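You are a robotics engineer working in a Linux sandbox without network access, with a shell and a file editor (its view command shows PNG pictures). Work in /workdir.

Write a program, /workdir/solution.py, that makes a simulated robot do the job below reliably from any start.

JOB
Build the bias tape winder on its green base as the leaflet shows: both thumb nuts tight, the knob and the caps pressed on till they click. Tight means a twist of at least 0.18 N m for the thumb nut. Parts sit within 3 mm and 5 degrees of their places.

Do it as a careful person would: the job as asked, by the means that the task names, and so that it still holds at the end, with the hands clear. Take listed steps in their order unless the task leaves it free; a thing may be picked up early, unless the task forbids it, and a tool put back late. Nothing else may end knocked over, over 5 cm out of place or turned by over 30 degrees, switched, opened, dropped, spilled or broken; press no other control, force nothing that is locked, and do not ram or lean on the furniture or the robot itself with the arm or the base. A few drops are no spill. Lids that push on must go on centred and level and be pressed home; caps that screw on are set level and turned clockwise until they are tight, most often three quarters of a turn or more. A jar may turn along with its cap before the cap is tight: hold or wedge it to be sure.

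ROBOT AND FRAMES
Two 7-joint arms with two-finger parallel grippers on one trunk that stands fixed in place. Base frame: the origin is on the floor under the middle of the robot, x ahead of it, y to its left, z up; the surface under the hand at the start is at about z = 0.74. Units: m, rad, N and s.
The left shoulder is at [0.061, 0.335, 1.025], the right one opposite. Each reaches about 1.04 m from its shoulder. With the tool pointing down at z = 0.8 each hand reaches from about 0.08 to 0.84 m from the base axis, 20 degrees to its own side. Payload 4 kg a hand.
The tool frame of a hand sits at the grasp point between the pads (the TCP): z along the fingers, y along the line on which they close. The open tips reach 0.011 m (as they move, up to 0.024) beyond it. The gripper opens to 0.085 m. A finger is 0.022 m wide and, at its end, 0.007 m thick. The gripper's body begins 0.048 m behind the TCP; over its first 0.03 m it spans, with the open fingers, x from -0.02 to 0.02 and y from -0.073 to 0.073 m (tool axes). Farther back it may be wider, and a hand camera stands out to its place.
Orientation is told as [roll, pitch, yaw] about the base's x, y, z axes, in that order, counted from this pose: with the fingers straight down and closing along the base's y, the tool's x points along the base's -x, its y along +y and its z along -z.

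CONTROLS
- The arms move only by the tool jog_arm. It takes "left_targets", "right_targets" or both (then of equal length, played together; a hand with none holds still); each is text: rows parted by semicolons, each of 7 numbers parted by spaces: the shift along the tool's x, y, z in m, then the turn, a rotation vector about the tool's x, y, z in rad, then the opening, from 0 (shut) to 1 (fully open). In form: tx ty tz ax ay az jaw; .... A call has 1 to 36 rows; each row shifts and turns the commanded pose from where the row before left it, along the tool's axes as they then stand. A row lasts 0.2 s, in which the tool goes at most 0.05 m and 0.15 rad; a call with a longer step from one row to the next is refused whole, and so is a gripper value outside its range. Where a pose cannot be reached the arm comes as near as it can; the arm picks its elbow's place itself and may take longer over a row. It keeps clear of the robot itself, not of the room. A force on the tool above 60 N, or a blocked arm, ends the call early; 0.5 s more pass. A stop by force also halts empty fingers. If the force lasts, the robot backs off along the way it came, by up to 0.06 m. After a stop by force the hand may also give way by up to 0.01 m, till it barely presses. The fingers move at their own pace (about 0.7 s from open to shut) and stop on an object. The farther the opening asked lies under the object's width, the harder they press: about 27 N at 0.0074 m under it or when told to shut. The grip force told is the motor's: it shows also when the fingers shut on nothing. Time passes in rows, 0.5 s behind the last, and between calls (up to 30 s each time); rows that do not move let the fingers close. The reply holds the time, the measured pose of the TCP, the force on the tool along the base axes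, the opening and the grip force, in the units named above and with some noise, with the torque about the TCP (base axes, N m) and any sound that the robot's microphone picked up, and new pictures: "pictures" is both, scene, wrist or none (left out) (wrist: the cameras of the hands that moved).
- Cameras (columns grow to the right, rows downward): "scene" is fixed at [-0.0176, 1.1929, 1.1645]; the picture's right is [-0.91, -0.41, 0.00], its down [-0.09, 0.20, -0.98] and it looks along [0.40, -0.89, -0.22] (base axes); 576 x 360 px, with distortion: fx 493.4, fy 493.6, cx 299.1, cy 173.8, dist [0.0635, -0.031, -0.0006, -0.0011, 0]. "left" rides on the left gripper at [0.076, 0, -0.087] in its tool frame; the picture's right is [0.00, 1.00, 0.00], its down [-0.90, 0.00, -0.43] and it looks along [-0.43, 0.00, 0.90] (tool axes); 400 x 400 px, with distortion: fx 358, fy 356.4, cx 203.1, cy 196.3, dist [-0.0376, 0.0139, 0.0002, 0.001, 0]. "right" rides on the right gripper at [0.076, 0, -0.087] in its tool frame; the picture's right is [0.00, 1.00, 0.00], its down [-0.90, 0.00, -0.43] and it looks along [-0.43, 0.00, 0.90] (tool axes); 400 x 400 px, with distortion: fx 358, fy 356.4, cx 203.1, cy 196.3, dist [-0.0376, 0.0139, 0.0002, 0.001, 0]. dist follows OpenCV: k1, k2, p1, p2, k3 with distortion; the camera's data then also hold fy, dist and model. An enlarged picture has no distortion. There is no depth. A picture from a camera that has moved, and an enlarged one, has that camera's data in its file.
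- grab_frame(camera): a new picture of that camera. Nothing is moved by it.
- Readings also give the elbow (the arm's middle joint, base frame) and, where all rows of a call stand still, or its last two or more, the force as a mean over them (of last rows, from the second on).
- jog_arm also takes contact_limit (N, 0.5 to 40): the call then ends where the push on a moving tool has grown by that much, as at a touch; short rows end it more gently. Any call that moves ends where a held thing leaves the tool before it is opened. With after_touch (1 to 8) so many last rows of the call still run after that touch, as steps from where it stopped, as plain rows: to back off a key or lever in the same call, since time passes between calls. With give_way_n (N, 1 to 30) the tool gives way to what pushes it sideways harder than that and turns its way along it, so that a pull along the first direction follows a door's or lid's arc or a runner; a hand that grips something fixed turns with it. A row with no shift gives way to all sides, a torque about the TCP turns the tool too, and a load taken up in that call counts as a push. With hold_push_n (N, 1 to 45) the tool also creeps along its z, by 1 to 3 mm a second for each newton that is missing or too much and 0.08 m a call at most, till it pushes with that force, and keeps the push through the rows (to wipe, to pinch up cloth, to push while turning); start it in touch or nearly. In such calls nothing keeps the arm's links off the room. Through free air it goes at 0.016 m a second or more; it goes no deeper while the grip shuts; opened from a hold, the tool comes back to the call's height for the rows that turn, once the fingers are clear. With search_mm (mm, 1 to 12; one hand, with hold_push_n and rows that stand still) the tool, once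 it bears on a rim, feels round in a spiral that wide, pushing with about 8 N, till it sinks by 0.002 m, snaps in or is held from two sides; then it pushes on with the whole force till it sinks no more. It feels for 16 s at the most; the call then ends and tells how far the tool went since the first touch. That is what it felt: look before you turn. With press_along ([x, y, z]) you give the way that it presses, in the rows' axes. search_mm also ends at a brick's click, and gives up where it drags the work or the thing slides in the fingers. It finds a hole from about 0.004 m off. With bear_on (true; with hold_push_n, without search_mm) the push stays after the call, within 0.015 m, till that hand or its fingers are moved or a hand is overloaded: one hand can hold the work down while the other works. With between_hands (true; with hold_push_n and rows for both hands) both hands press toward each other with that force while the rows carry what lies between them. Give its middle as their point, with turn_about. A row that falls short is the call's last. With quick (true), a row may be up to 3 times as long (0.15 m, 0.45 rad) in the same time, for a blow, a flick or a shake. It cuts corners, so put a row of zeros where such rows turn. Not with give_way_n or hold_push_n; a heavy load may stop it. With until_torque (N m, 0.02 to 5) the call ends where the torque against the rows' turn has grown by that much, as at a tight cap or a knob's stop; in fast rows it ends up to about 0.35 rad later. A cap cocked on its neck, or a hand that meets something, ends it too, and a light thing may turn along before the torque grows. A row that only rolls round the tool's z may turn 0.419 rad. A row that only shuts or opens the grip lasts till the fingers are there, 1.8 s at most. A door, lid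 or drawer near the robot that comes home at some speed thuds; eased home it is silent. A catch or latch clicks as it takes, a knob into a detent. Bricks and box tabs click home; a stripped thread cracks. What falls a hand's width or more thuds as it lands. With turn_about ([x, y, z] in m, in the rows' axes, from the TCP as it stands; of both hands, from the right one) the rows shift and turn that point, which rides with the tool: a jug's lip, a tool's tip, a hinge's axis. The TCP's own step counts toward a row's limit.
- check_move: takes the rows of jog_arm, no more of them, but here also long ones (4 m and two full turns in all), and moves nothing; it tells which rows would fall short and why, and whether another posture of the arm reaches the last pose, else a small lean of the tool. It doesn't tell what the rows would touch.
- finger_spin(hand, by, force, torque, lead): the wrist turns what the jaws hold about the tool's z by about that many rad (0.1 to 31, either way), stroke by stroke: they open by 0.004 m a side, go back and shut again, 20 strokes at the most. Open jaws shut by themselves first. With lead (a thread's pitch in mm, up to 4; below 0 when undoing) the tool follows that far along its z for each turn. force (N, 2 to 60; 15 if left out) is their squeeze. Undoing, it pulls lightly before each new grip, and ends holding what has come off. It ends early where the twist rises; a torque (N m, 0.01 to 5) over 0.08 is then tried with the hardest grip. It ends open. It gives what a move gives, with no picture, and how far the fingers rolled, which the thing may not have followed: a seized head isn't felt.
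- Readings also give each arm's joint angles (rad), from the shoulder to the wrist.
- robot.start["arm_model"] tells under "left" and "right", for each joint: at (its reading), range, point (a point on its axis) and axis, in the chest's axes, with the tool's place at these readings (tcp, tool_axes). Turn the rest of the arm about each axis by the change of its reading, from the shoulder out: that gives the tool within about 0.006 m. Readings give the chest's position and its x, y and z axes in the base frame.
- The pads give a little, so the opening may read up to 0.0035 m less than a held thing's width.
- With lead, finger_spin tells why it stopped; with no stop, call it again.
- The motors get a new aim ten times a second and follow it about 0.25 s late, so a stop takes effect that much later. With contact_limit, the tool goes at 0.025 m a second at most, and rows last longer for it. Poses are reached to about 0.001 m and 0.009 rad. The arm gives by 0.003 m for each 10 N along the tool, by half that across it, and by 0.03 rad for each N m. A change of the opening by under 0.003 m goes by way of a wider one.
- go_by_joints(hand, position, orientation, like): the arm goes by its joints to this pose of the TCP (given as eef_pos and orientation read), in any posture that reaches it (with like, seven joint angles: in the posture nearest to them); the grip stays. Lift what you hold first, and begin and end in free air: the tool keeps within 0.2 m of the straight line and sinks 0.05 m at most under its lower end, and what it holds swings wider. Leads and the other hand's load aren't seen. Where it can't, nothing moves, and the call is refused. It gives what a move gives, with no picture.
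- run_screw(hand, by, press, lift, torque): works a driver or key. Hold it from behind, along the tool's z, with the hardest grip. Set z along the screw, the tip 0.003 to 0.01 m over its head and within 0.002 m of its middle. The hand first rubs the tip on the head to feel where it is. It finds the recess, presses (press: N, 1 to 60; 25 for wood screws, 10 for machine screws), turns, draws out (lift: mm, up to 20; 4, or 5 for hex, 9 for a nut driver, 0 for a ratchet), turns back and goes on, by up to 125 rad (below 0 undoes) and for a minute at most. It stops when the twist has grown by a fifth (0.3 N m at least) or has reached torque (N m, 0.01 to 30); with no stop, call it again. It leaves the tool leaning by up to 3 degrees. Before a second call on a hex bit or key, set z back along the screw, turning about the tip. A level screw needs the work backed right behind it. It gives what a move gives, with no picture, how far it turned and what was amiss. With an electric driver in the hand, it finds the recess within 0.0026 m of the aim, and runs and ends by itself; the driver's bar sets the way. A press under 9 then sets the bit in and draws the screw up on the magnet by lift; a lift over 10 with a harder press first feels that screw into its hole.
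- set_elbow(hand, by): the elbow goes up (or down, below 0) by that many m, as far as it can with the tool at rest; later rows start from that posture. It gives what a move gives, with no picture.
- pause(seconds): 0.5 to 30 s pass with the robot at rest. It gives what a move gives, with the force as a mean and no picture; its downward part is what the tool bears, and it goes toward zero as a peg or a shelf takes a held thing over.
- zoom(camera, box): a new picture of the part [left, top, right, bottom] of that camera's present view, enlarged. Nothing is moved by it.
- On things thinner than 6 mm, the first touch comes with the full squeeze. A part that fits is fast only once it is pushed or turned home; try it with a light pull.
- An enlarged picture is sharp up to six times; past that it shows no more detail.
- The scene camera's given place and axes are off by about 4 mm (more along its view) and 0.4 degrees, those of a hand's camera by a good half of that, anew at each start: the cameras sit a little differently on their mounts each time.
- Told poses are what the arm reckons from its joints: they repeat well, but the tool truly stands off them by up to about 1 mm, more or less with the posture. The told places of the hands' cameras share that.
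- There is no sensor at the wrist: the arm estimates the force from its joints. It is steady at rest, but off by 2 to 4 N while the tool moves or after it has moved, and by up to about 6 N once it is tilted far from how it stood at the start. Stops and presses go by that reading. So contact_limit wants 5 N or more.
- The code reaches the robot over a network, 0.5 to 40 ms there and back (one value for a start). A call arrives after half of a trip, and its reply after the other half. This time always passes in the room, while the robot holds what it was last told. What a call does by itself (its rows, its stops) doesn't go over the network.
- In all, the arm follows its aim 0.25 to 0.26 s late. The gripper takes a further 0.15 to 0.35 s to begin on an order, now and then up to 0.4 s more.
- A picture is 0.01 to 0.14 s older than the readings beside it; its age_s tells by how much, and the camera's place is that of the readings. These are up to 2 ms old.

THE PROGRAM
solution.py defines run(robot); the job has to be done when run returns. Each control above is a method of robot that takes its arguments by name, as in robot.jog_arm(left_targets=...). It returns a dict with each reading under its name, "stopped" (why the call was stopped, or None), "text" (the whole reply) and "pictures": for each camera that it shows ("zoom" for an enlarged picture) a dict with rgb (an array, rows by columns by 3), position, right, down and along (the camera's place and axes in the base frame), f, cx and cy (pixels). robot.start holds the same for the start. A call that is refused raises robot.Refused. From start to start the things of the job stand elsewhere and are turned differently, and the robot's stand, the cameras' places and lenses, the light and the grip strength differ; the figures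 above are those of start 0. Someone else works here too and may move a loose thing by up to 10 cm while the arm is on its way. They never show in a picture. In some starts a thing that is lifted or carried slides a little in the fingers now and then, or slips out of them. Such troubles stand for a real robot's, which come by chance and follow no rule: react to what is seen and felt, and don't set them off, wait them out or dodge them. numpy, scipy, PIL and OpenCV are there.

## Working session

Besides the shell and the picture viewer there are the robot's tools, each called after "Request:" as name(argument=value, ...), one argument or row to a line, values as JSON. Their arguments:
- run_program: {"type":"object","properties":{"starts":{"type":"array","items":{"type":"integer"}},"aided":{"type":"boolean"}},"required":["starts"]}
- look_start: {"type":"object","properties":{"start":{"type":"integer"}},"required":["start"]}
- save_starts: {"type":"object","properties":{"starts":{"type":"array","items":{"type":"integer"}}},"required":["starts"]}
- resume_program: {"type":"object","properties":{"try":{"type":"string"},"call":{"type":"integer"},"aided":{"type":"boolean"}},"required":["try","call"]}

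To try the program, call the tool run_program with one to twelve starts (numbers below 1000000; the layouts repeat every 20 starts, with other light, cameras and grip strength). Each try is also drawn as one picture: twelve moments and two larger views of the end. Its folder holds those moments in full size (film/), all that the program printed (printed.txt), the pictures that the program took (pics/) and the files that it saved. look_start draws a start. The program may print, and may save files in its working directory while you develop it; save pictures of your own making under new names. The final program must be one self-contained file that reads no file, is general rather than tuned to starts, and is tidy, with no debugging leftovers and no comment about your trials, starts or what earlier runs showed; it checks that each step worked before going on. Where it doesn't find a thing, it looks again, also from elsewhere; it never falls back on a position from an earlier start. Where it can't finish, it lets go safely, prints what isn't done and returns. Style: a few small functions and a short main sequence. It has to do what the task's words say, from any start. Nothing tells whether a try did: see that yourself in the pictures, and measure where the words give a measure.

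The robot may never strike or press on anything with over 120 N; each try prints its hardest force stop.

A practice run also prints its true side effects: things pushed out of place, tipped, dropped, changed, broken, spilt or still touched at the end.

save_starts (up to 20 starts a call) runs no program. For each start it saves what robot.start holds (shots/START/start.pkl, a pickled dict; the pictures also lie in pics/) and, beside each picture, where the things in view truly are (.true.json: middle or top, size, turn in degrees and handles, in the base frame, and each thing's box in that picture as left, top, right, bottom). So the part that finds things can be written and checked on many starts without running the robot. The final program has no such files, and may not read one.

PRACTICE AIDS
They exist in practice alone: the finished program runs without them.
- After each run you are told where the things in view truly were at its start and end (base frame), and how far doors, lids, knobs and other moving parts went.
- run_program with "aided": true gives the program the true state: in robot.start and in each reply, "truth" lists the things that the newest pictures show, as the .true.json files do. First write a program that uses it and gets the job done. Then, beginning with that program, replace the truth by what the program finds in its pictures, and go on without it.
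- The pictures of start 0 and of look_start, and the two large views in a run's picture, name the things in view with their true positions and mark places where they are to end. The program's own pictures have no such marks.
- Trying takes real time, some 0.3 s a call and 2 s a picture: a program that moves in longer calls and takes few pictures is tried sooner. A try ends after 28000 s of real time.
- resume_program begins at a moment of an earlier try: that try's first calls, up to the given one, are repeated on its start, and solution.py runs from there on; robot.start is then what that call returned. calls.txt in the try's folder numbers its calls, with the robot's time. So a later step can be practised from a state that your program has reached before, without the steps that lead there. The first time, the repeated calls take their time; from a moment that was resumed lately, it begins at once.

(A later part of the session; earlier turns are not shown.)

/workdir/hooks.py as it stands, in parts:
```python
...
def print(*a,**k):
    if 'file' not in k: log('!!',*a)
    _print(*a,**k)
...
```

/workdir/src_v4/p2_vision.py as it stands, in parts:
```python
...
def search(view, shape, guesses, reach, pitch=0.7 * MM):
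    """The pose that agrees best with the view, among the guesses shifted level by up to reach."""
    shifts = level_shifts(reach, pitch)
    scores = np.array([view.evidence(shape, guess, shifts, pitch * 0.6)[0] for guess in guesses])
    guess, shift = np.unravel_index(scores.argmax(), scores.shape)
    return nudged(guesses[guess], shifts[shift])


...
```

View /workdir/v/ends_027.png

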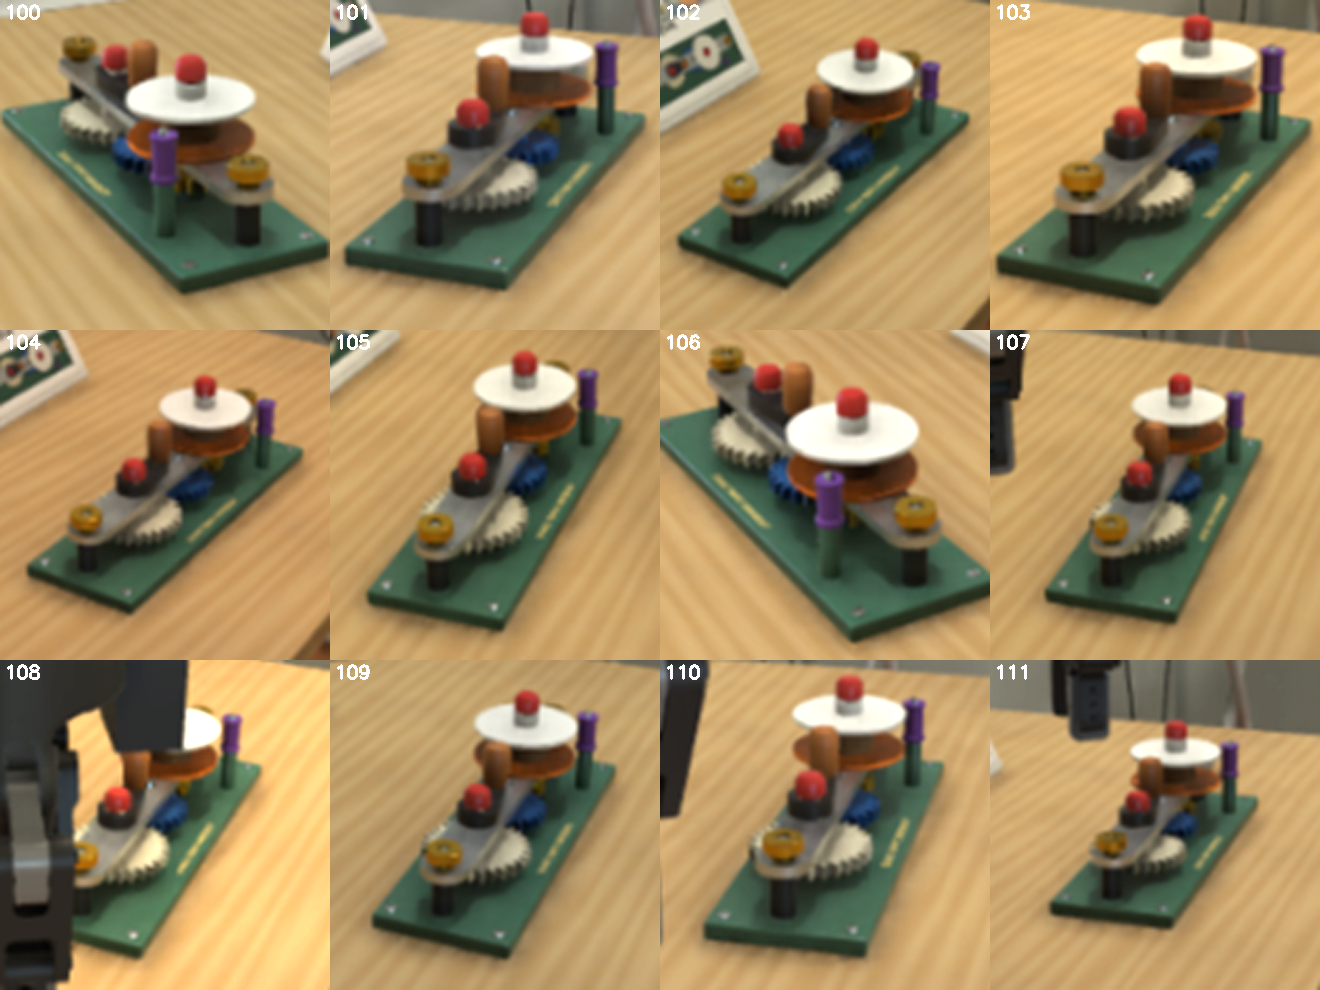

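```bash
cd /workdir && ls runs | head -8; ls runs/001*/pics | head -20; ls runs/002*/pics | head
```

```text
002_start0
003_start0
004_start2
005_start5
006_start5
007_start5
008_start5
009_start0
000_left.json
000_left.png
000_right.json
000_right.png
000_scene.json
000_scene.png
002_right.json
002_right.png
002_scene.json
002_scene.pngls: cannot access 'runs/001*/pics': No such file or directory
```

```bash
cd /workdir && python -c "
from PIL import Image; import glob
for f in sorted(glob.glob('runs/002_start0/pics/*.png'))[:30]: print(f, Image.open(f).size)"; ls . | head -80
```

```text
runs/002_start0/pics/000_left.png (400, 400)
runs/002_start0/pics/000_right.png (400, 400)
runs/002_start0/pics/000_scene.png (576, 360)
runs/002_start0/pics/002_right.png (400, 400)
runs/002_start0/pics/002_scene.png (576, 360)
runs/002_start0/pics/003_zoom.png (400, 400)
runs/002_start0/pics/004_zoom.png (400, 400)
runs/002_start0/pics/005_zoom.png (400, 400)
runs/002_start0/pics/006_zoom.png (400, 400)
runs/002_start0/pics/007_zoom.png (400, 400)
runs/002_start0/pics/008_zoom.png (400, 400)
runs/002_start0/pics/009_zoom.png (400, 400)
runs/002_start0/pics/010_zoom.png (400, 400)
runs/002_start0/pics/011_zoom.png (400, 400)
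ba0.py
build.sh
dev.py
ed.py
ends.py
exp.py
exp_drop.py
exp_stress.py
hooks.py
last.sh
lib0.py
m8.pkl
m9.pkl
montage.py
o1.txt
o2.txt
ortho0.py
pics
runs
shots
show.py
solution.py
src
src_old
src_v2
src_v3
src_v4
start0
t1.py
t10.py
t11.py
t12.py
t13.py
t14.py
t15.py
t16.py
t17.py
t18.py
t19.py
t2.py
t20.py
t21.py
t22.py
t23.py
t24.py
t25.py
t26.py
t27.py
t28.py
t29.py
t3.py
t30.py
t31.py
t32.py
t4.py
t5.py
t6.py
t7.py
t8.py
t9.py
v
```

```bash
cd /workdir && python -c "
import cv2,numpy as np
T=[cv2.imread('runs/002_start0/pics/%03d_zoom.png'%i) for i in range(3,12)]
cv2.imwrite('v/leaflet.png',np.vstack([np.hstack(T[i:i+3]) for i in (0,3,6)]))"
```

```text
(no output)
```

View /workdir/v/leaflet.png

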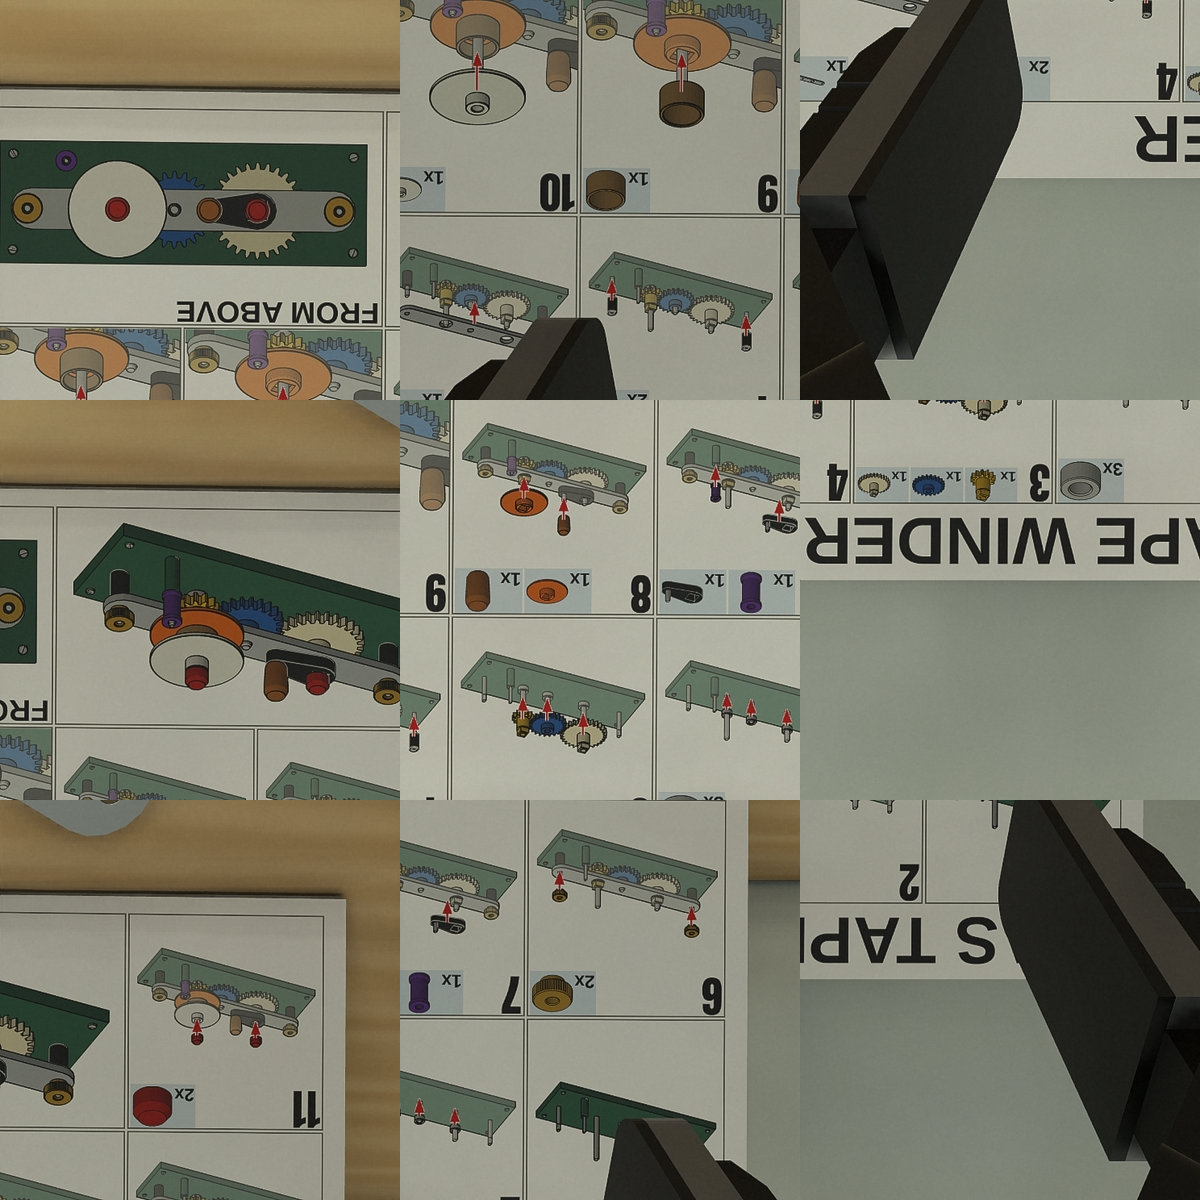

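```bash
cd /workdir && for r in runs/0{15,18,20,21,27}_start*; do [ -f $r/trace.txt ] || continue; echo $(basename $r) $(grep found $r/trace.txt | head -1| sed 's/.*found//; s/array//g') $(sed -n '/===== 8 /,/===== 9/p' $r/trace.txt | awk '/plan /{printf "| %s %s ", $4, $8} /sunk short/{printf "%s ", $5} /mounted/{$1="";$2="";$3="";$4="";$5="";printf "=> %s",$0}'); done | cut -c1-220
```

```text
015_start0 19 [([466.7, -34.9, -90. ]), ([466.7, -34.8, -89.9])] | right 0.] -0.15 0.52 => [ 0.3 -0.1 33.9 -0. 0.1 0.2]
015_start1 19 [([467.6, -35.2, -90. ]), ([468.1, -34.9, -90.3])] | left 0.] -0.00 7.54 => [ 0.7 -1.3 33.3 0. -0. 0.4]
015_start10 19 [([517.2, -84.7, -90.1]), ([516.8, -85.1, -90.1])] | right 0.] -0.12 7.05 | right 0.] -0.39 1.18 => [-0.7 -0.2 33.4 0. -0.1 -0.1]
015_start11 19 [([516.8, 65.4, -90. ]), ([517.6, 65. , -90. ])] | left 0.2] -1.73 0.30 => [-0.6 -0.6 33.5 0. -0. -0. ]
015_start13 19 [([517.2, 14.8, -90.1]), ([517.1, 14.7, -90.2])] | right 0.] -0.53 0.37 => [ 0. 0.1 33.9 -0. -0.1 -0.1]
015_start2 19 [([567.4, 65.3, -90. ]), ([567.3, 65.2, -90.1])] | left 0.] 0.40 0.78 => [-0.5 1.1 33.8 -0. -0.1 0. ]
015_start4 19 [([517. , 64.9, -90. ]), ([517.3, 65.3, -90. ])] | right 0.] -1.22 7.68 => [-0.5 -0.1 33.3 0. -0.1 0.1]
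015_start5 19 [([416.4, -85.5, -90. ]), ([417.2, -84.8, -90.1])] | left 0.] 0.48 0.59 => [ 0.5 -0.5 33.7 -0. 0.1 0. ]
015_start6 19 [([517.3, 14.6, -90.1]), ([517.2, 15. , -90.1])] | right 0.] -0.57 9.61 | right 0.] -0.33 1.15 => [ 0.4 0.2 33.9 -0. -0.1 0. ]
015_start7 19 [([467. , 115.6, -89.9]), ([466.9, 115. , -90. ])] | left 0.] -0.36 0.64 => [-0.4 -0.2 34. 0. 0.2 0.2]
015_start8 19 [([567.3, 15. , -90.1]), ([567.1, 14.8, -90.1])] | left 0.2] 0.14 0.40 => [-0.6 0.7 34.5 0. 0.1 0.2]
015_start9 19 [([466.5, 14.1, -90.1]), ([467.4, 14.6, -90.1])] | left 0.] 0.19 0.45 => [ 0.5 -1. 34.2 0. 0.2 0.1]
018_start12 19 [([516.9, 64.8, -90.1]), ([517. , 65.1, -90. ])] | left 0.] -0.29 0.47 => [ 0.4 0.4 33.5 0. -0.1 -0.1]
018_start14 19 [([567.1, -34.9, -89.8]), ([566.9, -35.4, -90.1])] | right 0.] -0.19 1.32 => [ 0.3 -0.1 33.8 0. -0.1 0. ]
018_start15 19 [([467.4, 14.8, -90.3]), ([466.9, 14.9, -90. ])] | left 0.] -0.16 4.44 => [ 0.3 0.8 33.7 -0. -0. -0.3]
018_start16 19 [([567.5, 114.5, -90.1]), ([567.2, 114.8, -90. ])] | left 0.] 0.93 0.81 => [ 0.5 0.9 33.7 -0. 0.1 0. ]
018_start17 19 [([466.7, -35.1, -90. ]), ([467.1, -34.8, -90.1])] | left 0.] -1.07 0.44 => [ 1. -0.8 33.9 -0. 0.1 0.2]
018_start18 19 [([516.7, -84.2, -90. ]), ([516. , -85.2, -89.9])] | right 0.] 0.47 1.18 => [-0.2 -0.2 34.3 0. -0.2 -0. ]
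018_start19 19 [([467. , -34.7, -90.1]), ([466.9, -35.2, -90.1])] | left 0.] 0.68 0.49 => [-0.5 0.6 33.7 0. 0.1 -0.1]
018_start2 19 [([567.5, 65.2, -90.1]), ([567.3, 64.8, -90.1])] | left 0.] 0.59 9.80 | left 0.] 0.03 10.36 => [-0.5 0.2 33.7 -0. -0.1 0.1]
018_start22 19 [([567.6, 65.1, -89.8]), ([567.5, 66.1, -90.2])] | left 0.] 0.09 -0.10 => [ 0.9 0.4 33. -0. 0. 0.4]
018_start25 19 [([417.9, -84.7, -89.9]), ([417.1, -84.8, -90.1])] | left 0.] | right 0.] -0.16 | right 0.]
018_start29 19 [([467.1, 15.3, -90. ]), ([467.3, 15.3, -90.1])] | left 0.] 0.32 9.88 | left 0.] -0.00 0.52 => [ 0. 0.3 33.6 0. -0. -0. ]
018_start3 19 [([517. , 64.9, -90. ]), ([517. , 64.7, -90. ])]
020_start0 19 [([466.9, -34.7, -90. ]), ([466.5, -34.7, -90.1])] | right 0.] -0.67 4.80 | right 0. -0.07 7.96 => [-0.2 0.2 33. -0. -0.1 -0. ]
020_start1 19 [([467.5, -35.4, -90. ]), ([468. , -34.9, -90. ])]
020_start10 19 [([517.1, -84.6, -90. ]), ([516.8, -85.3, -89.9])] | right 0.] | right 0.] | right 0. | left 0.] 0.64 9.91 => [-0.9 -0.3 35.2 -0. 0. -0.1]
020_start11 19 [([517. , 65.3, -90. ]), ([517.5, 65. , -90. ])] | left 0.2] -1.12 0.31 => [-1. -0.4 33.5 -0. -0. 0.2]
020_start12 19 [([516.9, 64.8, -90. ]), ([516.8, 65.1, -90. ])] | left 0.] -0.43 0.07 => [ 0.7 0.5 33.3 -0. -0.2 0. ]
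020_start2 19 [([567.4, 65.2, -90. ]), ([567.3, 65. , -90. ])] | left 0.] 0.96 7.37 => [-0.9 0.2 33.3 -0. -0.1 -0.2]
020_start4 19 [([517. , 64.8, -90.1]), ([517.1, 65.5, -90.1])] | right 0.] 1.16 0.47 => [-0. -0.3 33. -0.1 -0. -0. ]
020_start5 19 [([416.4, -85.3, -90.1]), ([417.3, -84.8, -90. ])] | left 0.] -0.70 0.77 => [ 0.6 -0.7 33.8 -0. 0.1 0. ]
020_start6 19 [([517.3, 14.4, -90.1]), ([517.1, 15.1, -89.9])] | right 0.] 20.10 | left 0. | right 0. | left 0. | right 0. | left 0. | right 0. | left 0. | right 0. | left 0. | left 0. => the bridge plate could not be mo
020_start7 19 [([467. , 115.6, -89.9]), ([467.1, 115. , -90. ])] | left 0.] 0.92 0.30 => [ 0.2 0.4 35.2 0. 0.2 -0. ]
020_start8 19 [([567.2, 15.1, -89.9]), ([567.4, 14.8, -90.2])] | left 0.2] -0.34 0.96 => [-0.7 -0.1 33.6 -0. 0. 0.3]
020_start9 19 [([466.3, 14. , -90.2]), ([467.3, 14.6, -90.1])] | left 0.] -0.02 0.42 => [ 1.4 -0.8 33.5 -0. 0.2 -0.2]
021_start1 19 [([467.5, -35.2, -89.8]), ([468.1, -35. , -90. ])] | left 0.] 0.06 4.30 => [-0.2 0.2 37.3 0. 1.8 -0.2]
021_start11 19 [([516.9, 65.4, -90. ]), ([517.5, 64.9, -89.9])] | left 0.2] -1.14 7.62 => [-0.4 -0.3 33.4 0. -0.1 -0.1]
021_start13 19 [([517.2, 14.7, -90. ]), ([517.3, 14.6, -90. ])] | right 0.] 0.64 3.06 => [-0.7 -0.4 34.6 -0. 0.1 0.1]
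021_start14 19 [([567. , -35. , -90.2]), ([566.9, -35.4, -90.1])] | right 0.] 0.59 6.79 => [-0.2 0.1 33.8 -0. -0.1 -0.1]
021_start15 19 [([467.4, 15. , -90.2]), ([467. , 14.7, -89.9])] | left 0.] -0.40 0.63 => [-0.2 0. 33.4 -0. -0. 0.1]
021_start16 19 [([567.5, 114.5, -90. ]), ([567.1, 114.8, -90.1])] | left 0.] 0.73 0.47 => [ 0.6 0.9 33.6 0. 0.1 -0. ]
021_start17 19 [([466.9, -35.1, -90. ]), ([467., -35., -90.])] | right 0.] 7.70 | right 0.] -0.40 5.20 => [ 0.1 0.2 37.6 -0.9 -1.5 0. ]
021_start18 19 [([516.7, -84.2, -90.1]), ([515.9, -85.2, -90.1])]
021_start19 19 [([467. , -34.7, -90.1]), ([466.8, -35.5, -90. ])] | left 0.] 0.10 0.24 => [-0.4 0.4 33.2 -0. 0.1 -0. ]
021_start22 19 [([567.5, 65.1, -89.8]), ([567.5, 66.1, -90.1])] | left 0.] 0.17 -0.20 => [ 1.3 0.2 32.9 -0. 0. 0.3]
021_start25 19 [([417.8, -84.4, -89.9]), ([417.2, -84.6, -90.1])] | left 0.] | right 0.] | right 0.] 0.03 0.82 => [ 0.4 0.2 33.3 -0. 0. 0.2]
021_start3 19 [([517.1, 64.9, -90. ]), ([517. , 64.9, -90.1])] | left 0.2] -0.30 -0.01 => [-0.4 0.3 34.2 -0. 0.2 0.2]
027_start100 19 [([466.9, -34.6, -90. ]), ([467. , -35.3, -90. ])] | right 0.] 0.32 1.32 => [-0. 0.5 33.7 0. 0.2 -0. ]
027_start101 19 [([467.1, -34.8, -90. ]), ([466.8, -34.8, -90.1])] | left 0.] -0.11 9.84 | right 0. 0.04 1.26 => [-0.4 0.5 33.4 0. -0. -0. ]
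027_start102 19 [([567.5, 64.8, -90. ]), ([566.4, 65.3, -89.9])] | left 0.] 0.50 7.01 => [ 0.6 1.4 33.5 -0. -0.1 -0. ]
027_start103 19 [([516.1, 64.8, -90.3]), ([517.5, 64.8, -90.1])] | left 0.2] -0.45 1.67 => [ 0.3 -0.8 33.5 0. 0.1 -0.3]
027_start104 19 [([515.9, 65.2, -90.2]), ([517.2, 64.6, -89.9])] | right 0.] -1.08 7.22 => [-0.1 0.5 33.7 0. -0.2 -0. ]
027_start105 19 [([417.3, -84.9, -89.9]), ([417.2, -85. , -90.1])] | left 0.] | right 0.4 | left 0.4 16.80 | right 0. -0.74 11.64 => [-0.1 -0.1 33.2 -0. 0.1 0. ]
027_start106 19 [([516.8, 15. , -90.1]), ([517.1, 14.9, -90. ])] | right 0.] -0.37 9.77 => [-0.8 0.5 34.2 0. 0. 0.1]
027_start107 19 [([467.2, 115.7, -89.9]), ([467.7, 114.9, -90.1])] | left 0.] -0.42 0.26 => [-1.5 -0.4 33.9 -0. 0.2 0.3]
027_start108 19 [([566.9, 15.3, -90. ]), ([567.4, 14.5, -90.2])] | left 0.2] -0.05 0.68 => [-1.4 -0.8 34.1 0. 0.1 0. ]
027_start109 19 [([466.9, 14.8, -90.2]), ([466.5, 15.1, -90.1])] | left 0.] 0.97 10.83 => [ 0.5 0.4 33.6 -0. -0.1 -0.2]
027_start110 19 [([516.5, -84.8, -90.1]), ([517. , -85.1, -90. ])] | right 0.] -0.06 0.65 => [-0.5 0.4 33.3 0. -0.1 -0.1]
027_start111 19 [([517.1, 65.7, -90. ]), ([517. , 64.5, -90.1])] | left 0.2] -1.14 7.47 | right 0. 1.15 1.08 => [-0.1 0.6 33.6 0. -0.1 0. ]
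```

```bash
cd /workdir && python - <<'E'
import glob,re,collections
st=collections.defaultdict(list)
for r in sorted(glob.glob('runs/027_start*')):
    s=open(r+'/trace.txt').read().split('=====')[1:]
    for sec in s:
        name=sec.split('real')[0].strip()
        st[name].append((sec.count('check_hold'),[float(x) for x in re.findall(r'sunk short (\S+)',sec)]))
for k,v in st.items(): print(k,[a for a,b in v],[max(b) for a,b in v])
E
```

```text
0 thrust collar [1, 1, 1, 1, 1, 1, 1, 1, 1, 1, 1, 1] [-0.08, 0.2, 0.69, -0.24, -0.05, 0.44, -0.2, 0.37, -0.03, 0.16, 0.27, -0.25]
1 thrust collar [1, 1, 1, 1, 1, 1, 1, 1, 1, 1, 1, 1] [0.45, 0.54, 0.34, 1.56, 0.79, 0.8, 1.62, 0.37, 0.1, 0.65, 0.5, 1.96]
2 thrust collar [1, 1, 1, 1, 1, 1, 1, 1, 1, 1, 1, 1] [1.09, -1.85, -1.09, -0.6, -0.78, -1.02, -0.92, -0.16, -0.33, -0.87, -0.69, -0.69]
3 large gear [1, 1, 1, 1, 1, 1, 1, 1, 1, 1, 1, 1] [0.59, 0.38, 0.9, 1.43, 1.48, 1.24, 1.0, 0.98, 1.06, 1.31, 1.27, 0.5]
4 idler gear [1, 1, 1, 1, 1, 1, 1, 1, 1, 1, 1, 1] [0.37, 0.6, 0.9, 1.09, 1.35, 0.86, 0.82, 0.95, -0.18, 1.07, 0.21, 0.05]
5 small gear [1, 1, 1, 1, 1, 1, 1, 1, 1, 1, 1, 1] [-0.05, 0.32, 0.03, 0.19, 0.39, 1.26, 0.4, 0.24, -0.19, 1.12, -0.07, 0.1]
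6 bridge pillar [3, 3, 1, 1, 5, 1, 3, 1, 1, 1, 3, 1] [52.96, 53.26, 0.27, 0.19, 54.63, 1.9, 53.23, 0.03, 1.16, 2.44, 53.16, 0.96]
7 bridge pillar [1, 3, 1, 1, 1, 3, 1, 3, 1, 1, 1, 1] [1.23, 52.55, 1.97, 1.25, 2.03, 53.02, 0.38, 52.7, 1.23, 2.41, 0.99, -0.1]
8 bridge plate [2, 4, 2, 2, 2, 2, 2, 2, 2, 2, 2, 4] [1.32, 9.84, 7.01, 1.67, 7.22, 16.8, 9.77, 0.26, 0.68, 10.83, 0.65, 7.47]
9 thumb nut [1, 1, 1, 1, 1, 1, 1, 1, 1, 1, 1, 1] [8.73, 8.52, 8.14, 7.65, 8.29, 8.62, 7.68, 7.94, 7.49, 7.73, 7.32, 7.78]
10 thumb nut [1, 1, 1, 1, 1, 1, 1, 1, 1, 1, 1, 1] [8.24, 7.57, 8.33, 8.27, 8.13, 8.43, 8.45, 8.09, 8.54, 7.95, 7.46, 8.05]
11 guide roller [1, 1, 1, 1, 1, 1, 1, 1, 1, 1, 1, 1] [0.21, 0.27, 0.48, 0.06, 0.06, 0.2, 0.25, 1.44, 0.2, -0.07, -0.02, 0.05]
12 crank arm [1, 1, 1, 1, 1, 1, 1, 1, 1, 1, 1, 1] [-0.23, -0.16, -0.11, 0.71, -0.16, -0.02, -0.29, 0.17, 0.17, 0.04, -0.14, -0.16]
13 lower reel flange [1, 1, 1, 1, 1, 1, 1, 1, 1, 1, 1, 1] [0.6, 0.26, -0.07, 0.05, 0.27, 0.42, -0.45, 0.44, 0.16, 0.24, -0.19, 0.66]
14 knob [1, 1, 1, 1, 1, 1, 1, 1, 1, 1, 1, 1] [0.23, -0.69, -0.08, 1.69, 0.17, -0.3, -0.02, -0.51, 0.03, 0.28, 2.77, -0.34]
15 reel core [1, 1, 1, 1, 1, 1, 1, 1, 1, 1, 1, 1] [1.37, 0.73, 1.01, 0.74, 1.05, 0.97, 0.79, 0.77, 1.03, -0.37, 0.77, 1.13]
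16 upper reel flange [1, 1, 1, 1, 1, 1, 1, 1, 1, 1, 1, 1] [1.48, 1.07, 1.04, 0.86, 1.19, 0.98, 1.3, 1.14, 1.38, 1.26, 1.11, 1.29]
17 cap [1, 1, 1, 1, 1, 1, 1, 1, 1, 1, 1, 1] [0.79, 0.17, 0.73, -0.39, 0.48, 1.07, -0.04, 0.62, -0.06, 0.09, 0.31, 0.7]
18 cap [1, 1, 1, 1, 1, 1, 1, 1, 1, 1, 1, 1] [0.03, 0.8, 0.31, 0.55, 0.79, 0.64, 0.41, 0.52, 0.79, 0.07, 0.71, 0.2]
```

```bash
cd /workdir && for s in 100 101 104; do sed -n '/===== 6 /,/===== 8/p' runs/027_start$s/trace.txt | cut -c1-160 | grep -v "state"; done; echo; grep -h -A12 "===== [67] " runs/0{15,18}_start*/trace.txt | grep check_hold | cut -c1-140 | head -50
```

```text
 174  421.1 ===== 6 bridge pillar real 867
 174  421.1   plan left 0.11 leans [0. 0.] drop 0 at [548.5 170.8 740.    0.   -0.    6.2] to [-142.6    0.     0.     0.     0.    90. ]
 178  429.0   fit 42 inspect l agr 0.85 d [ 0.4  0.  -0.  -0.  -0.   2.8]
 182  436.1   fit 43 check_hold l agr 0.72 d [ 0.6  0.3 -0.8 -0.   0.3  0.1]
 184  440.2   > jog_arm {'contact_limit': 9} z 836.2 F [0.1, 1.0, 1.1] T [-0.08, 0.12, -0.11] gap 17.00 34.60 stopped in row 7 (left hand): CONTACT
 185  441.6   > jog_arm {'contact_limit': 9} z 836.2 F [0.5, 0.8, 1.5] T [-0.1, 0.22, -0.11] gap 17.00 34.00 stopped in row 4 (left hand): CONTACT
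 185  441.6   sunk short 52.96 F [0.5, 0.8, 1.5] gap 17.00 34.00
 187  443.3   fit 44 check_hold l agr 0.77 d [ 0.7  0.2 -1.2 -0.   1.2 -0.3]
 189  447.4   > jog_arm {'contact_limit': 9} z 836.3 F [0.2, 1.2, 0.6] T [-0.08, 0.04, -0.02] gap 17.00 34.80 stopped in row 8 (left hand): CONTACT
 190  448.7   > jog_arm {'contact_limit': 9} z 836.4 F [0.0, 0.7, 0.2] T [-0.09, -0.01, -0.01] gap 17.00 34.90 stopped in row 4 (left hand): CONTACT
 190  448.7   sunk short 51.96 F [0.0, 0.7, 0.2] gap 17.00 34.90
 192  450.4   fit 45 check_hold l agr 0.74 d [ 0.4 -0.  -0.6  0.   0.3 -0.5]
 195  459.6   sunk short 2.19 F [0.8, 3.0, 4.0] gap 17.00 34.70
 198  462.6   fit 46 inspect l agr 0.71 d [ 0.1  0.2 -0.5 -0.1 -0.   0. ]
 198  462.6 mounted bridge pillar [-142.7   -0.3    1.5    0.    -0.1   90. ]
 198  462.6 ===== 7 bridge pillar real 923
 198  462.6   plan right 0.52 leans [0. 0.] drop 0 at [342.3 264.3 740.   -0.    0.    0.7] to [142.2   0.    0.    0.    0.   30. ]
 204  477.6   fit 47 inspect r agr 0.88 d [-0.   0.2  0.   0.   0.  -0.9]
 207  489.2   > jog_arm {} z 853.3 F [0.0, -0.2, -0.1] T [-0.01, 0.14, 0.16] gap 7.80 0.00 heard: thud | stopped in row 31 (right hand): the held thing left the
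 207  489.2 !! a part has slipped out of the right hand; looking for it
 221  507.4   locate 48 bridge pillar from [ 467. -178.  771.] at [ 479. -183.  793.] tilt 91 agr [0.38 0.24 0.07]
 236  544.9   locate 52 bridge pillar from [516. -63. 757.] at [514. -66. 772.] tilt 0 agr [0.78 0.75 0.84]
 236  544.9   plan right 1.61 leans [0. 0.] drop 0 at [514.  -66.4 755.2  -0.   -0.   -2. ] to [142.2   0.    0.    0.    0.   15. ]
 240  565.2   fit 55 inspect r agr 0.60 d [-0.   0.2 -0.  -0.  -0.   0.3]
 244  574.3   fit 56 check_hold r agr 0.74 d [ 0.7  0.  -1.3  0.   0.4 -0.3]
 246  583.0   sunk short 1.23 F [-0.3, -1.9, -0.8] gap 18.10 33.10
 249  585.9   fit 57 inspect r agr 0.80 d [-0.  -0.4  0.  -0.   0.1 -1.9]
 249  585.9 mounted bridge pillar [141.5  -0.3   0.   -0.   -0.1  13.1]
 249  585.9 ===== 8 bridge plate real 1064
 139  317.8 ===== 6 bridge pillar real 632
 139  317.8   plan left 0.31 leans [0. 0.] drop 0 at [647.3 132.3 740.    0.   -0.    3.1] to [-142.6    0.     0.     0.     0.    90. ]
 145  331.8   fit 33 inspect l agr 0.83 d [-0.  -0.4 -0.  -0.  -0.  -1.1]
 149  340.0   fit 34 check_hold l agr 0.69 d [ 0.4  0.2 -0.7 -0.   0.5  0. ]
 151  344.2   > jog_arm {'contact_limit': 9} z 837.6 F [-0.5, -0.3, 2.3] T [0.17, -0.21, 0.1] gap 17.60 39.10 stopped in row 8 (left hand): CONTACT
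 152  345.6   > jog_arm {'contact_limit': 9} z 837.8 F [0.3, -0.4, 2.5] T [0.15, -0.2, 0.08] gap 17.60 39.30 stopped in row 4 (left hand): CONTACT
 152  345.6   sunk short 53.26 F [0.3, -0.4, 2.5] gap 17.60 39.30
 154  347.3   fit 35 check_hold l agr 0.70 d [ 0.6  0.1 -1.3 -0.   1.7  0.1]
 156  351.9   > jog_arm {'contact_limit': 9} z 837.8 F [0.2, 1.4, 2.6] T [-0.07, -0.04, 0.24] gap 17.60 38.90 stopped in row 8 (left hand): CONTACT
 157  353.2   > jog_arm {'contact_limit': 9} z 837.9 F [-0.4, 0.6, 1.1] T [0.09, -0.2, 0.2] gap 17.60 39.40 stopped in row 4 (left hand): CONTACT
 157  353.2   sunk short 52.13 F [-0.4, 0.6, 1.1] gap 17.60 39.40
 159  354.9   fit 36 check_hold l agr 0.67 d [ 0.4  0.1 -0.4  0.  -0.  -0.4]
 162  364.2   sunk short 1.90 F [-0.9, 3.3, 5.3] gap 17.60 39.20
 165  367.4   fit 37 inspect l agr 0.75 d [ 0.1  0.3  0.  -0.1  0.1  0.2]
 165  367.4 mounted bridge pillar [-143.4   -0.     0.    -0.1   -0.1   90.2]
 165  367.4 ===== 7 bridge pillar real 701
 165  367.4   plan left 0.50 leans [0. 0.] drop 0 at [397.8 310.1 740.    0.   -0.   -0.6] to [142.2   0.    0.    0.    0.   45. ]
 169  374.2   fit 38 inspect l agr 0.84 d [-0.  -0.2  0.  -0.  -0.  -0.5]
 173  386.5   fit 39 check_hold l agr 0.74 d [ 0.9  0.2 -1.6 -0.   2.2  0.4]
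 175  391.5   > jog_arm {'contact_limit': 9} z 838.1 F [1.0, 2.1, 2.1] T [-0.17, 0.0, 0.12] gap 18.00 41.80 stopped in row 8 (left hand): CONTACT
 176  392.9   > jog_arm {'contact_limit': 9} z 838.3 F [0.0, -0.2, 1.0] T [0.13, -0.12, 0.1] gap 18.00 42.10 stopped in row 5 (left hand): CONTACT
 176  392.9   sunk short 52.55 F [0.0, -0.2, 1.0] gap 18.00 42.10
 178  394.6   fit 40 check_hold l agr 0.72 d [ 0.4  0.1 -0.7 -0.   0.5  0.2]
 180  398.6   > jog_arm {'contact_limit': 9} z 838.8 F [0.4, -1.2, 3.5] T [0.2, -0.16, 0.07] gap 18.00 42.30 stopped in row 8 (left hand): CONTACT
 181  400.1   > jog_arm {'contact_limit': 9} z 838.8 F [0.0, 0.6, 3.8] T [-0.03, -0.21, 0.05] gap 18.00 41.90 stopped in row 5 (left hand): CONTACT
 181  400.1   sunk short 52.44 F [0.0, 0.6, 3.8] gap 18.00 41.90
 183  401.8   fit 41 check_hold l agr 0.72 d [ 0.3 -0.  -0.3 -0.  -0.1  0.2]
 185  408.6   > jog_arm {'contact_limit': 9} z 809.5 F [-2.6, 3.3, 1.4] T [-0.19, -0.29, 0.07] gap 18.00 42.10 stopped in row 22 (left hand): CONTACT
 187  412.2   sunk short 2.08 F [-1.0, 4.7, 4.4] gap 18.00 41.70
 190  415.5   fit 42 inspect l agr 0.74 d [ 0.1 -0.1  0.  -0.   0.1  0.7]
 190  415.5 mounted bridge pillar [141.4   0.5   0.   -0.1  -0.1  45.7]
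 190  415.5 ===== 8 bridge plate real 773
 174  385.0 ===== 6 bridge pillar real 775
 174  385.0   plan left 0.10 leans [0. 0.] drop 0 at [685.6 343.5 740.    0.    0.    1. ] to [-142.6    0.     0.     0.     0.    75. ]
 178  394.5   fit 42 inspect l agr 0.79 d [ 0.3 -0.4  0.  -0.   0.   0.4]
 182  402.9   fit 43 check_hold l agr 0.69 d [ 0.5  0.4 -0.4 -0.   0.4  0. ]
 184  407.0   > jog_arm {'contact_limit': 9} z 837.4 F [-0.7, -0.2, 0.8] T [0.39, -0.1, -0.11] gap 17.90 29.30 stopped in row 7 (left hand): CONTACT
 185  408.4   > jog_arm {'contact_limit': 9} z 837.4 F [-0.7, -0.7, 0.9] T [0.39, -0.1, -0.22] gap 17.90 29.40 stopped in row 4 (left hand): CONTACT
 185  408.4   sunk short 53.65 F [-0.7, -0.7, 0.9] gap 17.90 29.40
 187  410.1   fit 44 check_hold l agr 0.68 d [-0.1  0.   0.1  0.  -0.  -0.2]
 189  413.9   > jog_arm {'contact_limit': 9} z 837.1 F [0.5, 0.8, 0.1] T [0.23, 0.02, -0.19] gap 17.90 29.40 stopped in row 7 (left hand): CONTACT
 190  415.2   > jog_arm {'contact_limit': 9} z 837.1 F [-1.2, 1.1, 2.0] T [0.0, -0.19, -0.1] gap 17.90 29.30 stopped in row 4 (left hand): CONTACT
 190  415.2   sunk short 53.43 F [-1.2, 1.1, 2.0] gap 17.90 29.30
 192  417.0   fit 45 check_hold l agr 0.71 d [ 0.  -0.   0.   0.   0.  -0.2]
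 194  420.8   > jog_arm {'contact_limit': 9} z 837.2 F [0.3, -0.8, 2.6] T [0.41, 0.13, -0.26] gap 17.90 29.40 stopped in row 7 (left hand): CONTACT
 195  422.1   > jog_arm {'contact_limit': 9} z 837.2 F [-0.8, -1.2, 0.8] T [0.28, -0.16, -0.15] gap 17.90 29.30 stopped in row 4 (left hand): CONTACT
 195  422.1   sunk short 53.53 F [-0.8, -1.2, 0.8] gap 17.90 29.30
 197  423.8   fit 46 check_hold l agr 0.68 d [ 0.   0.  -0.   0.  -0.  -0.2]
 199  427.5   > jog_arm {'contact_limit': 9} z 838.3 F [0.4, -0.2, 2.6] T [0.31, -0.15, -0.09] gap 17.90 29.60 stopped in row 7 (left hand): CONTACT
 200  428.9   > jog_arm {'contact_limit': 9} z 838.3 F [1.3, 0.2, 2.9] T [0.25, 0.04, -0.14] gap 17.90 29.20 stopped in row 4 (left hand): CONTACT
 200  428.9   sunk short 54.63 F [1.3, 0.2, 2.9] gap 17.90 29.20
 202  430.6   fit 47 check_hold l agr 0.70 d [-0.  -0.   0.   0.  -0.  -0.2]
 204  439.1   sunk short 0.63 F [1.9, 1.7, 0.9] gap 17.90 29.00
 207  441.9   fit 48 inspect l agr 0.67 d [ 0.1  0.3  0.1 -0.1  0.   0.9]
 207  441.9 mounted bridge pillar [-143.2   -1.6    0.1   -0.    -0.1   75.6]
 207  441.9 ===== 7 bridge pillar real 855
 207  441.9   plan left 0.39 leans [0. 0.] drop 0 at [402.8 273.2 740.    0.    0.    0.1] to [142.2   0.    0.    0.    0.   60. ]
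 211  448.2   fit 49 inspect l agr 0.81 d [ 0.5 -0.2  0.  -0.   0.   1.6]
 215  458.9   fit 50 check_hold l agr 0.72 d [ 0.   0.6 -0.1  0.   0.4 -0. ]
 218  468.4   sunk short 2.03 F [0.9, -0.2, -0.1] gap 17.90 27.20
 221  471.2   fit 51 inspect l agr 0.66 d [-0.1 -0.2 -0.5  0.   0.1  0.3]
 221  471.2 mounted bridge pillar [141.   -2.6  -0.5  -0.1   0.   60. ]
 221  471.2 ===== 8 bridge plate real 891

 290  671.3   fit 67 check_hold l agr 0.71 d [ 0.9  0.1 -2.  -0.   0.5 -0. ] err [ 1.1  0.6 -1.1] tilt 0
 316  726.0   fit 72 check_hold r agr 0.77 d [ 0.5 -0.2 -1.   0.   0.7 -0.7] err [ 1.5 -0.2 -0.8] tilt 0
 329  758.4   fit 75 check_hold r agr 0.71 d [-0.4 -0.2  0.6 -0.  -0.4  0.1] err [ 0.1 -0.3 -0.1] tilt 0
 248  650.0   fit 54 check_hold l agr 0.74 d [0.9 0.  0.2 0.  1.7 0.4] err [ 2.6  0.2 -1.2] tilt 1
 253  657.6   fit 55 check_hold l agr 0.72 d [ 0.5 -0.1 -0.7  0.   0.5  0.6] err [ 2.4  0.3 -1.8] tilt 3
 258  664.4   fit 56 check_hold l agr 0.74 d [ 0.8 -0.  -0.3 -0.  -1.1 -0.2] err [ 3.4  0.4 -2.9] tilt 3
 292  723.8   fit 63 check_hold l agr 0.76 d [ 0.5  0.1 -0.8 -0.   0.9  0. ] err [ 1.7  0.1 -0.8] tilt 0
 214  480.5   fit 49 check_hold l agr 0.67 d [ 1.1  0.1 -1.5 -0.   0.6  0. ] err [ 1.3  0.2 -0.6] tilt 0
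 145  333.1   fit 34 check_hold l agr 0.74 d [ 0.4 -0.  -1.  -0.   0.8 -0.4] err [ 1.  -0.2 -0.5] tilt 0
 161  371.0   fit 37 check_hold r agr 0.75 d [-0.2 -0.2  0.5  0.   0.5  0.2] err [0.4 0.3 0.5] tilt 0
 155  339.9   fit 36 check_hold l agr 0.71 d [ 0.7  0.1 -1.1 -0.   0.6 -0.1] err [ 1.  -0.1 -1.5] tilt 0
 160  347.0   fit 37 check_hold l agr 0.70 d [ 0.5  0.1 -1.1 -0.   1.5 -0.4] err [ 2.3  0.1 -2.1] tilt 1
 165  354.6   fit 38 check_hold l agr 0.70 d [ 0.2  0.  -0.3 -0.   0.1 -0.3] err [ 2.7  0.4 -2. ] tilt 2
 179  378.1   fit 41 check_hold l agr 0.71 d [ 0.5  0.2 -1.1 -0.   0.5  0.1] err [ 1.   0.7 -1.4] tilt 0
 184  385.5   fit 42 check_hold l agr 0.71 d [ 0.4  0.1 -0.6  0.   0.3 -0.3] err [ 1.3 -0.1 -1.3] tilt 1
 189  392.6   fit 43 check_hold l agr 0.72 d [ 0.5  0.  -0.4  0.  -0.3 -0.1] err [ 1.9  0.1 -1.9] tilt 1
 146  328.2   fit 34 check_hold l agr 0.69 d [ 0.5  0.  -0.9 -0.   0.8 -0.5] err [ 1.6 -0.2 -1.1] tilt 0
 160  359.2   fit 37 check_hold l agr 0.75 d [ 0.8  0.  -1.1 -0.   1.4  0.2] err [ 1.5 -0.5 -1.2] tilt 0
 173  385.2   fit 40 check_hold l agr 0.65 d [-0.1 -0.   0.7 -0.  -0.2  0.1] err [ 0.2 -0.8  0.8] tilt 0
 197  438.6   fit 46 check_hold l agr 0.69 d [-0.   0.5 -0.3  0.   0.5 -0.3] err [0.8 1.3 0.2] tilt 0
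 211  468.4   fit 49 check_hold l agr 0.73 d [ 0.   0.4 -0.2  0.   0.5 -0.5] err [ 1.2  1.1 -0.3] tilt 0
 227  507.3   fit 52 check_hold r agr 0.64 d [-0.1  0.1  0.9 -0.   0.1  0.1] err [ 0.  -0.2  1.2] tilt 0
 152  343.3   fit 35 check_hold r agr 0.69 d [ 0.2  0.6 -0.1  0.   0.4 -0.2] err [0.1 0.7 0.4] tilt 0
 167  379.8   fit 38 check_hold l agr 0.72 d [ 0.7  0.  -0.9  0.   1.2 -0. ] err [ 1.1  0.6 -0.7] tilt 0
 172  387.6   fit 39 check_hold l agr 0.73 d [ 0.6 -0.  -0.9  0.   0.9  0.3] err [ 1.9  0.4 -1.7] tilt 1
 177  395.2   fit 40 check_hold l agr 0.71 d [ 0.8 -0.  -0.5  0.  -0.5  0.3] err [ 2.7  1.2 -2.4] tilt 2
 150  335.7   fit 35 check_hold l agr 0.69 d [ 0.4  0.2 -0.6 -0.   0.3 -0. ] err [-0.2 -0.3 -0.5] tilt 0
 164  366.4   fit 38 check_hold l agr 0.61 d [ 0.1  0.1 -0.2 -0.   0.3 -0.3] err [-0.   0.7 -0.9] tilt 0
 179  400.6   fit 41 check_hold r agr 0.59 d [-0.7 -0.2  1.4  0.   0.5 -0. ] err [ 0.1 -0.1  1.5] tilt 0
 150  332.4   fit 35 check_hold l agr 0.70 d [ 0.9 -0.  -1.6  0.   2.   0. ] err [ 1.9 -0.2 -1.4] tilt 0
 164  360.1   fit 38 check_hold l agr 0.72 d [ 0.7 -0.1 -1.5 -0.   2.1 -0.4] err [ 2.4  0.  -1.9] tilt 0
 169  368.2   fit 39 check_hold l agr 0.71 d [ 0.4 -0.  -0.5 -0.   0.5 -0.1] err [ 2.3 -0.2 -1.9] tilt 2
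 174  375.4   fit 40 check_hold l agr 0.72 d [ 0.8 -0.  -0.4  0.  -0.9 -0.3] err [ 4.  -0.4 -2.2] tilt 3
 149  329.0   fit 35 check_hold l agr 0.76 d [ 0.7  0.3 -0.8 -0.   0.8  0.5] err [ 0.9 -0.3 -0.8] tilt 0
 154  336.6   fit 36 check_hold l agr 0.72 d [ 0.6  0.1 -1.1  0.   1.4  0.2] err [ 2.3 -0.3 -1.9] tilt 1
 159  344.2   fit 37 check_hold l agr 0.72 d [ 0.4  0.  -0.3 -0.  -0.1  0.3] err [ 2.9 -0.1 -2.1] tilt 2
 192  403.2   fit 44 check_hold l agr 0.73 d [ 0.6  0.2 -0.7 -0.   0.4 -0. ] err [ 1.2  0.5 -0.7] tilt 0
 206  429.6   fit 47 check_hold l agr 0.75 d [-0.6  0.1  0.6 -0.   0.4 -0. ] err [-0.3 -0.5  0.5] tilt 0
 146  336.2   fit 34 check_hold l agr 0.75 d [ 0.4  0.2 -1.  -0.   0.2 -0.1] err [-0.3  0.6 -0.5] tilt 0
 160  364.8   fit 37 check_hold l agr 0.77 d [ 0.5  0.1 -0.9 -0.   0.3 -0.1] err [-0.8  1.6 -0.5] tilt 0
 173  391.4   fit 40 check_hold l agr 0.72 d [-0.3  0.2  0.1 -0.  -0.4  0. ] err [-2.4  0.5 -0.3] tilt 0
 182  420.2   fit 43 check_hold l agr 0.72 d [ 0.8 -0.1 -2.5  0.   2.1  0.3] err [ 1.4  0.3 -2.9] tilt 0
 187  428.0   fit 44 check_hold l agr 0.71 d [ 0.4 -0.1 -0.5  0.   0.2 -0.1] err [ 2.6  0.3 -2.9] tilt 2
 192  435.0   fit 45 check_hold l agr 0.70 d [ 0.2 -0.  -0.2  0.  -0.  -0.1] err [ 2.5  0.2 -3. ] tilt 2
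 206  459.7   fit 48 check_hold l agr 0.70 d [ 0.8 -0.1 -1.3 -0.   0.8  0.1] err [ 1.2  0.3 -1.7] tilt 0
 211  467.4   fit 49 check_hold l agr 0.75 d [ 0.6 -0.2 -0.9  0.   0.5  0.4] err [ 2.  -0.2 -2.1] tilt 1
 145  322.1   fit 34 check_hold l agr 0.71 d [ 0.9  0.1 -2.1  0.   2.   0.4] err [ 1.5  0.3 -1.6] tilt 0
 160  352.1   fit 37 check_hold l agr 0.64 d [ 0.3  0.1 -0.5  0.   0.3  0. ] err [ 0.2  0.8 -0.5] tilt 0
 165  359.4   fit 38 check_hold l agr 0.63 d [ 0.1  0.  -0.2  0.   0.1  0.3] err [ 0.7  0.2 -0.4] tilt 0
 185  403.9   fit 43 check_hold l agr 0.77 d [ 0.7  0.1 -1.3 -0.   0.9  0.5] err [ 1.8 -0.7 -1.5] tilt 0
```

```bash
cd /workdir && python - <<'E'
import glob,re,collections,numpy as np
foot=[0,0,0,10,10,10,0,0,33,41,41,41,43,43,56.5,46.5,71.5,57,89]
st=collections.defaultdict(list)
for r in sorted(glob.glob('runs/027_start*')+glob.glob('runs/02[01]_start*')+glob.glob('runs/018_start*')):
    for sec in open(r+'/trace.txt').read().split('=====')[1:]:
        name=sec.split('real')[0].strip(); m=re.search(r'mounted [a-z ]+\[(.*)\]',sec)
        if m: v=np.array(m[1].split(),float); st[name].append((v[2]-foot[int(name.split()[0])],np.hypot(v[3],v[4])))
for k,v in st.items(): v=np.array(v); print(k,len(v),np.sort(v[:,0])[[0,1,len(v)//2,-3,-2,-1]].round(1),'tilt',np.sort(v[:,1])[-3:].round(1))
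E
cat show.py | head -40
```

```text
0 thrust collar 47 [-0.1  0.4  1.3  2.8  2.9  2.9] tilt [0.1 0.1 0.1]
1 thrust collar 47 [0.6 0.7 1.6 3.  3.1 3.6] tilt [0.1 0.1 0.1]
2 thrust collar 46 [-0.5  0.7  1.8  4.5  4.7  4.8] tilt [0.1 0.1 0.1]
3 large gear 46 [0.2 0.3 0.8 1.5 1.6 1.6] tilt [0.3 0.3 0.4]
4 idler gear 46 [0.2 0.4 0.9 1.3 1.4 1.5] tilt [0.2 0.3 0.3]
5 small gear 45 [0.3 0.4 1.4 2.2 2.5 2.9] tilt [0.2 0.2 0.3]
6 bridge pillar 45 [-0.6 -0.5  0.1  1.7  1.7  1.9] tilt [0.2 0.2 0.2]
7 bridge pillar 45 [-0.8 -0.7  0.2  2.2  2.6  2.8] tilt [0.2 0.2 0.2]
8 bridge plate 43 [-0.1  0.   0.6  2.2  4.3  4.6] tilt [0.2 1.7 1.8]
9 thumb nut 43 [7.3 7.4 8.1 8.8 9.3 9.7] tilt [0.1 0.2 0.2]
10 thumb nut 41 [7.2 7.3 8.3 8.9 9.2 9.8] tilt [0.2 0.2 0.2]
11 guide roller 40 [-1.2 -0.9 -0.4  0.   0.1  0.1] tilt [0.1 0.1 0.1]
12 crank arm 40 [-2.4 -1.9  0.1  1.2  1.2  1.4] tilt [0.2 0.2 0.2]
13 lower reel flange 40 [-0.1  0.2  0.6  1.   1.1  1.2] tilt [0.2 0.2 0.2]
14 knob 39 [-2.7 -2.   0.5  2.3  2.6  3.1] tilt [0.2 0.2 0.2]
15 reel core 37 [0.9 1.1 1.9 2.3 2.3 2.6] tilt [0.3 0.4 0.5]
16 upper reel flange 37 [0.7 0.7 1.1 1.6 1.7 1.7] tilt [0.2 0.2 0.3]
17 cap 36 [-0.2  0.1  1.5  2.3  2.5  2.7] tilt [0.1 0.1 0.1]
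18 cap 35 [0.3 0.5 1.3 2.2 2.3 2.3] tilt [0.1 0.1 0.1]
# show.py RUN idx... : pictures with fitted overlay
from dev import *
run=sys.argv[1]; L=pickle.load(open(f'runs/{run}/log.pkl','rb')); ims=[]
for i in map(int,sys.argv[2:]):
    l=L[i]; v=mkview(l); im=overlay(v,[(SHAPES[n],P) for n,g,P in l['fits'][-1:]],k=1,flip=False); im=cv2.resize(im,(500,500))
    cv2.putText(im,f"{i} {l['tag']}",(5,18),0,0.55,(255,255,255),1); ims.append(im)
while len(ims)%3 and len(ims)>3: ims.append(ims[0]*0)
cv2.imwrite('v/show.png',np.vstack([np.hstack(ims[i:i+3]) for i in range(0,len(ims),3)]))
```

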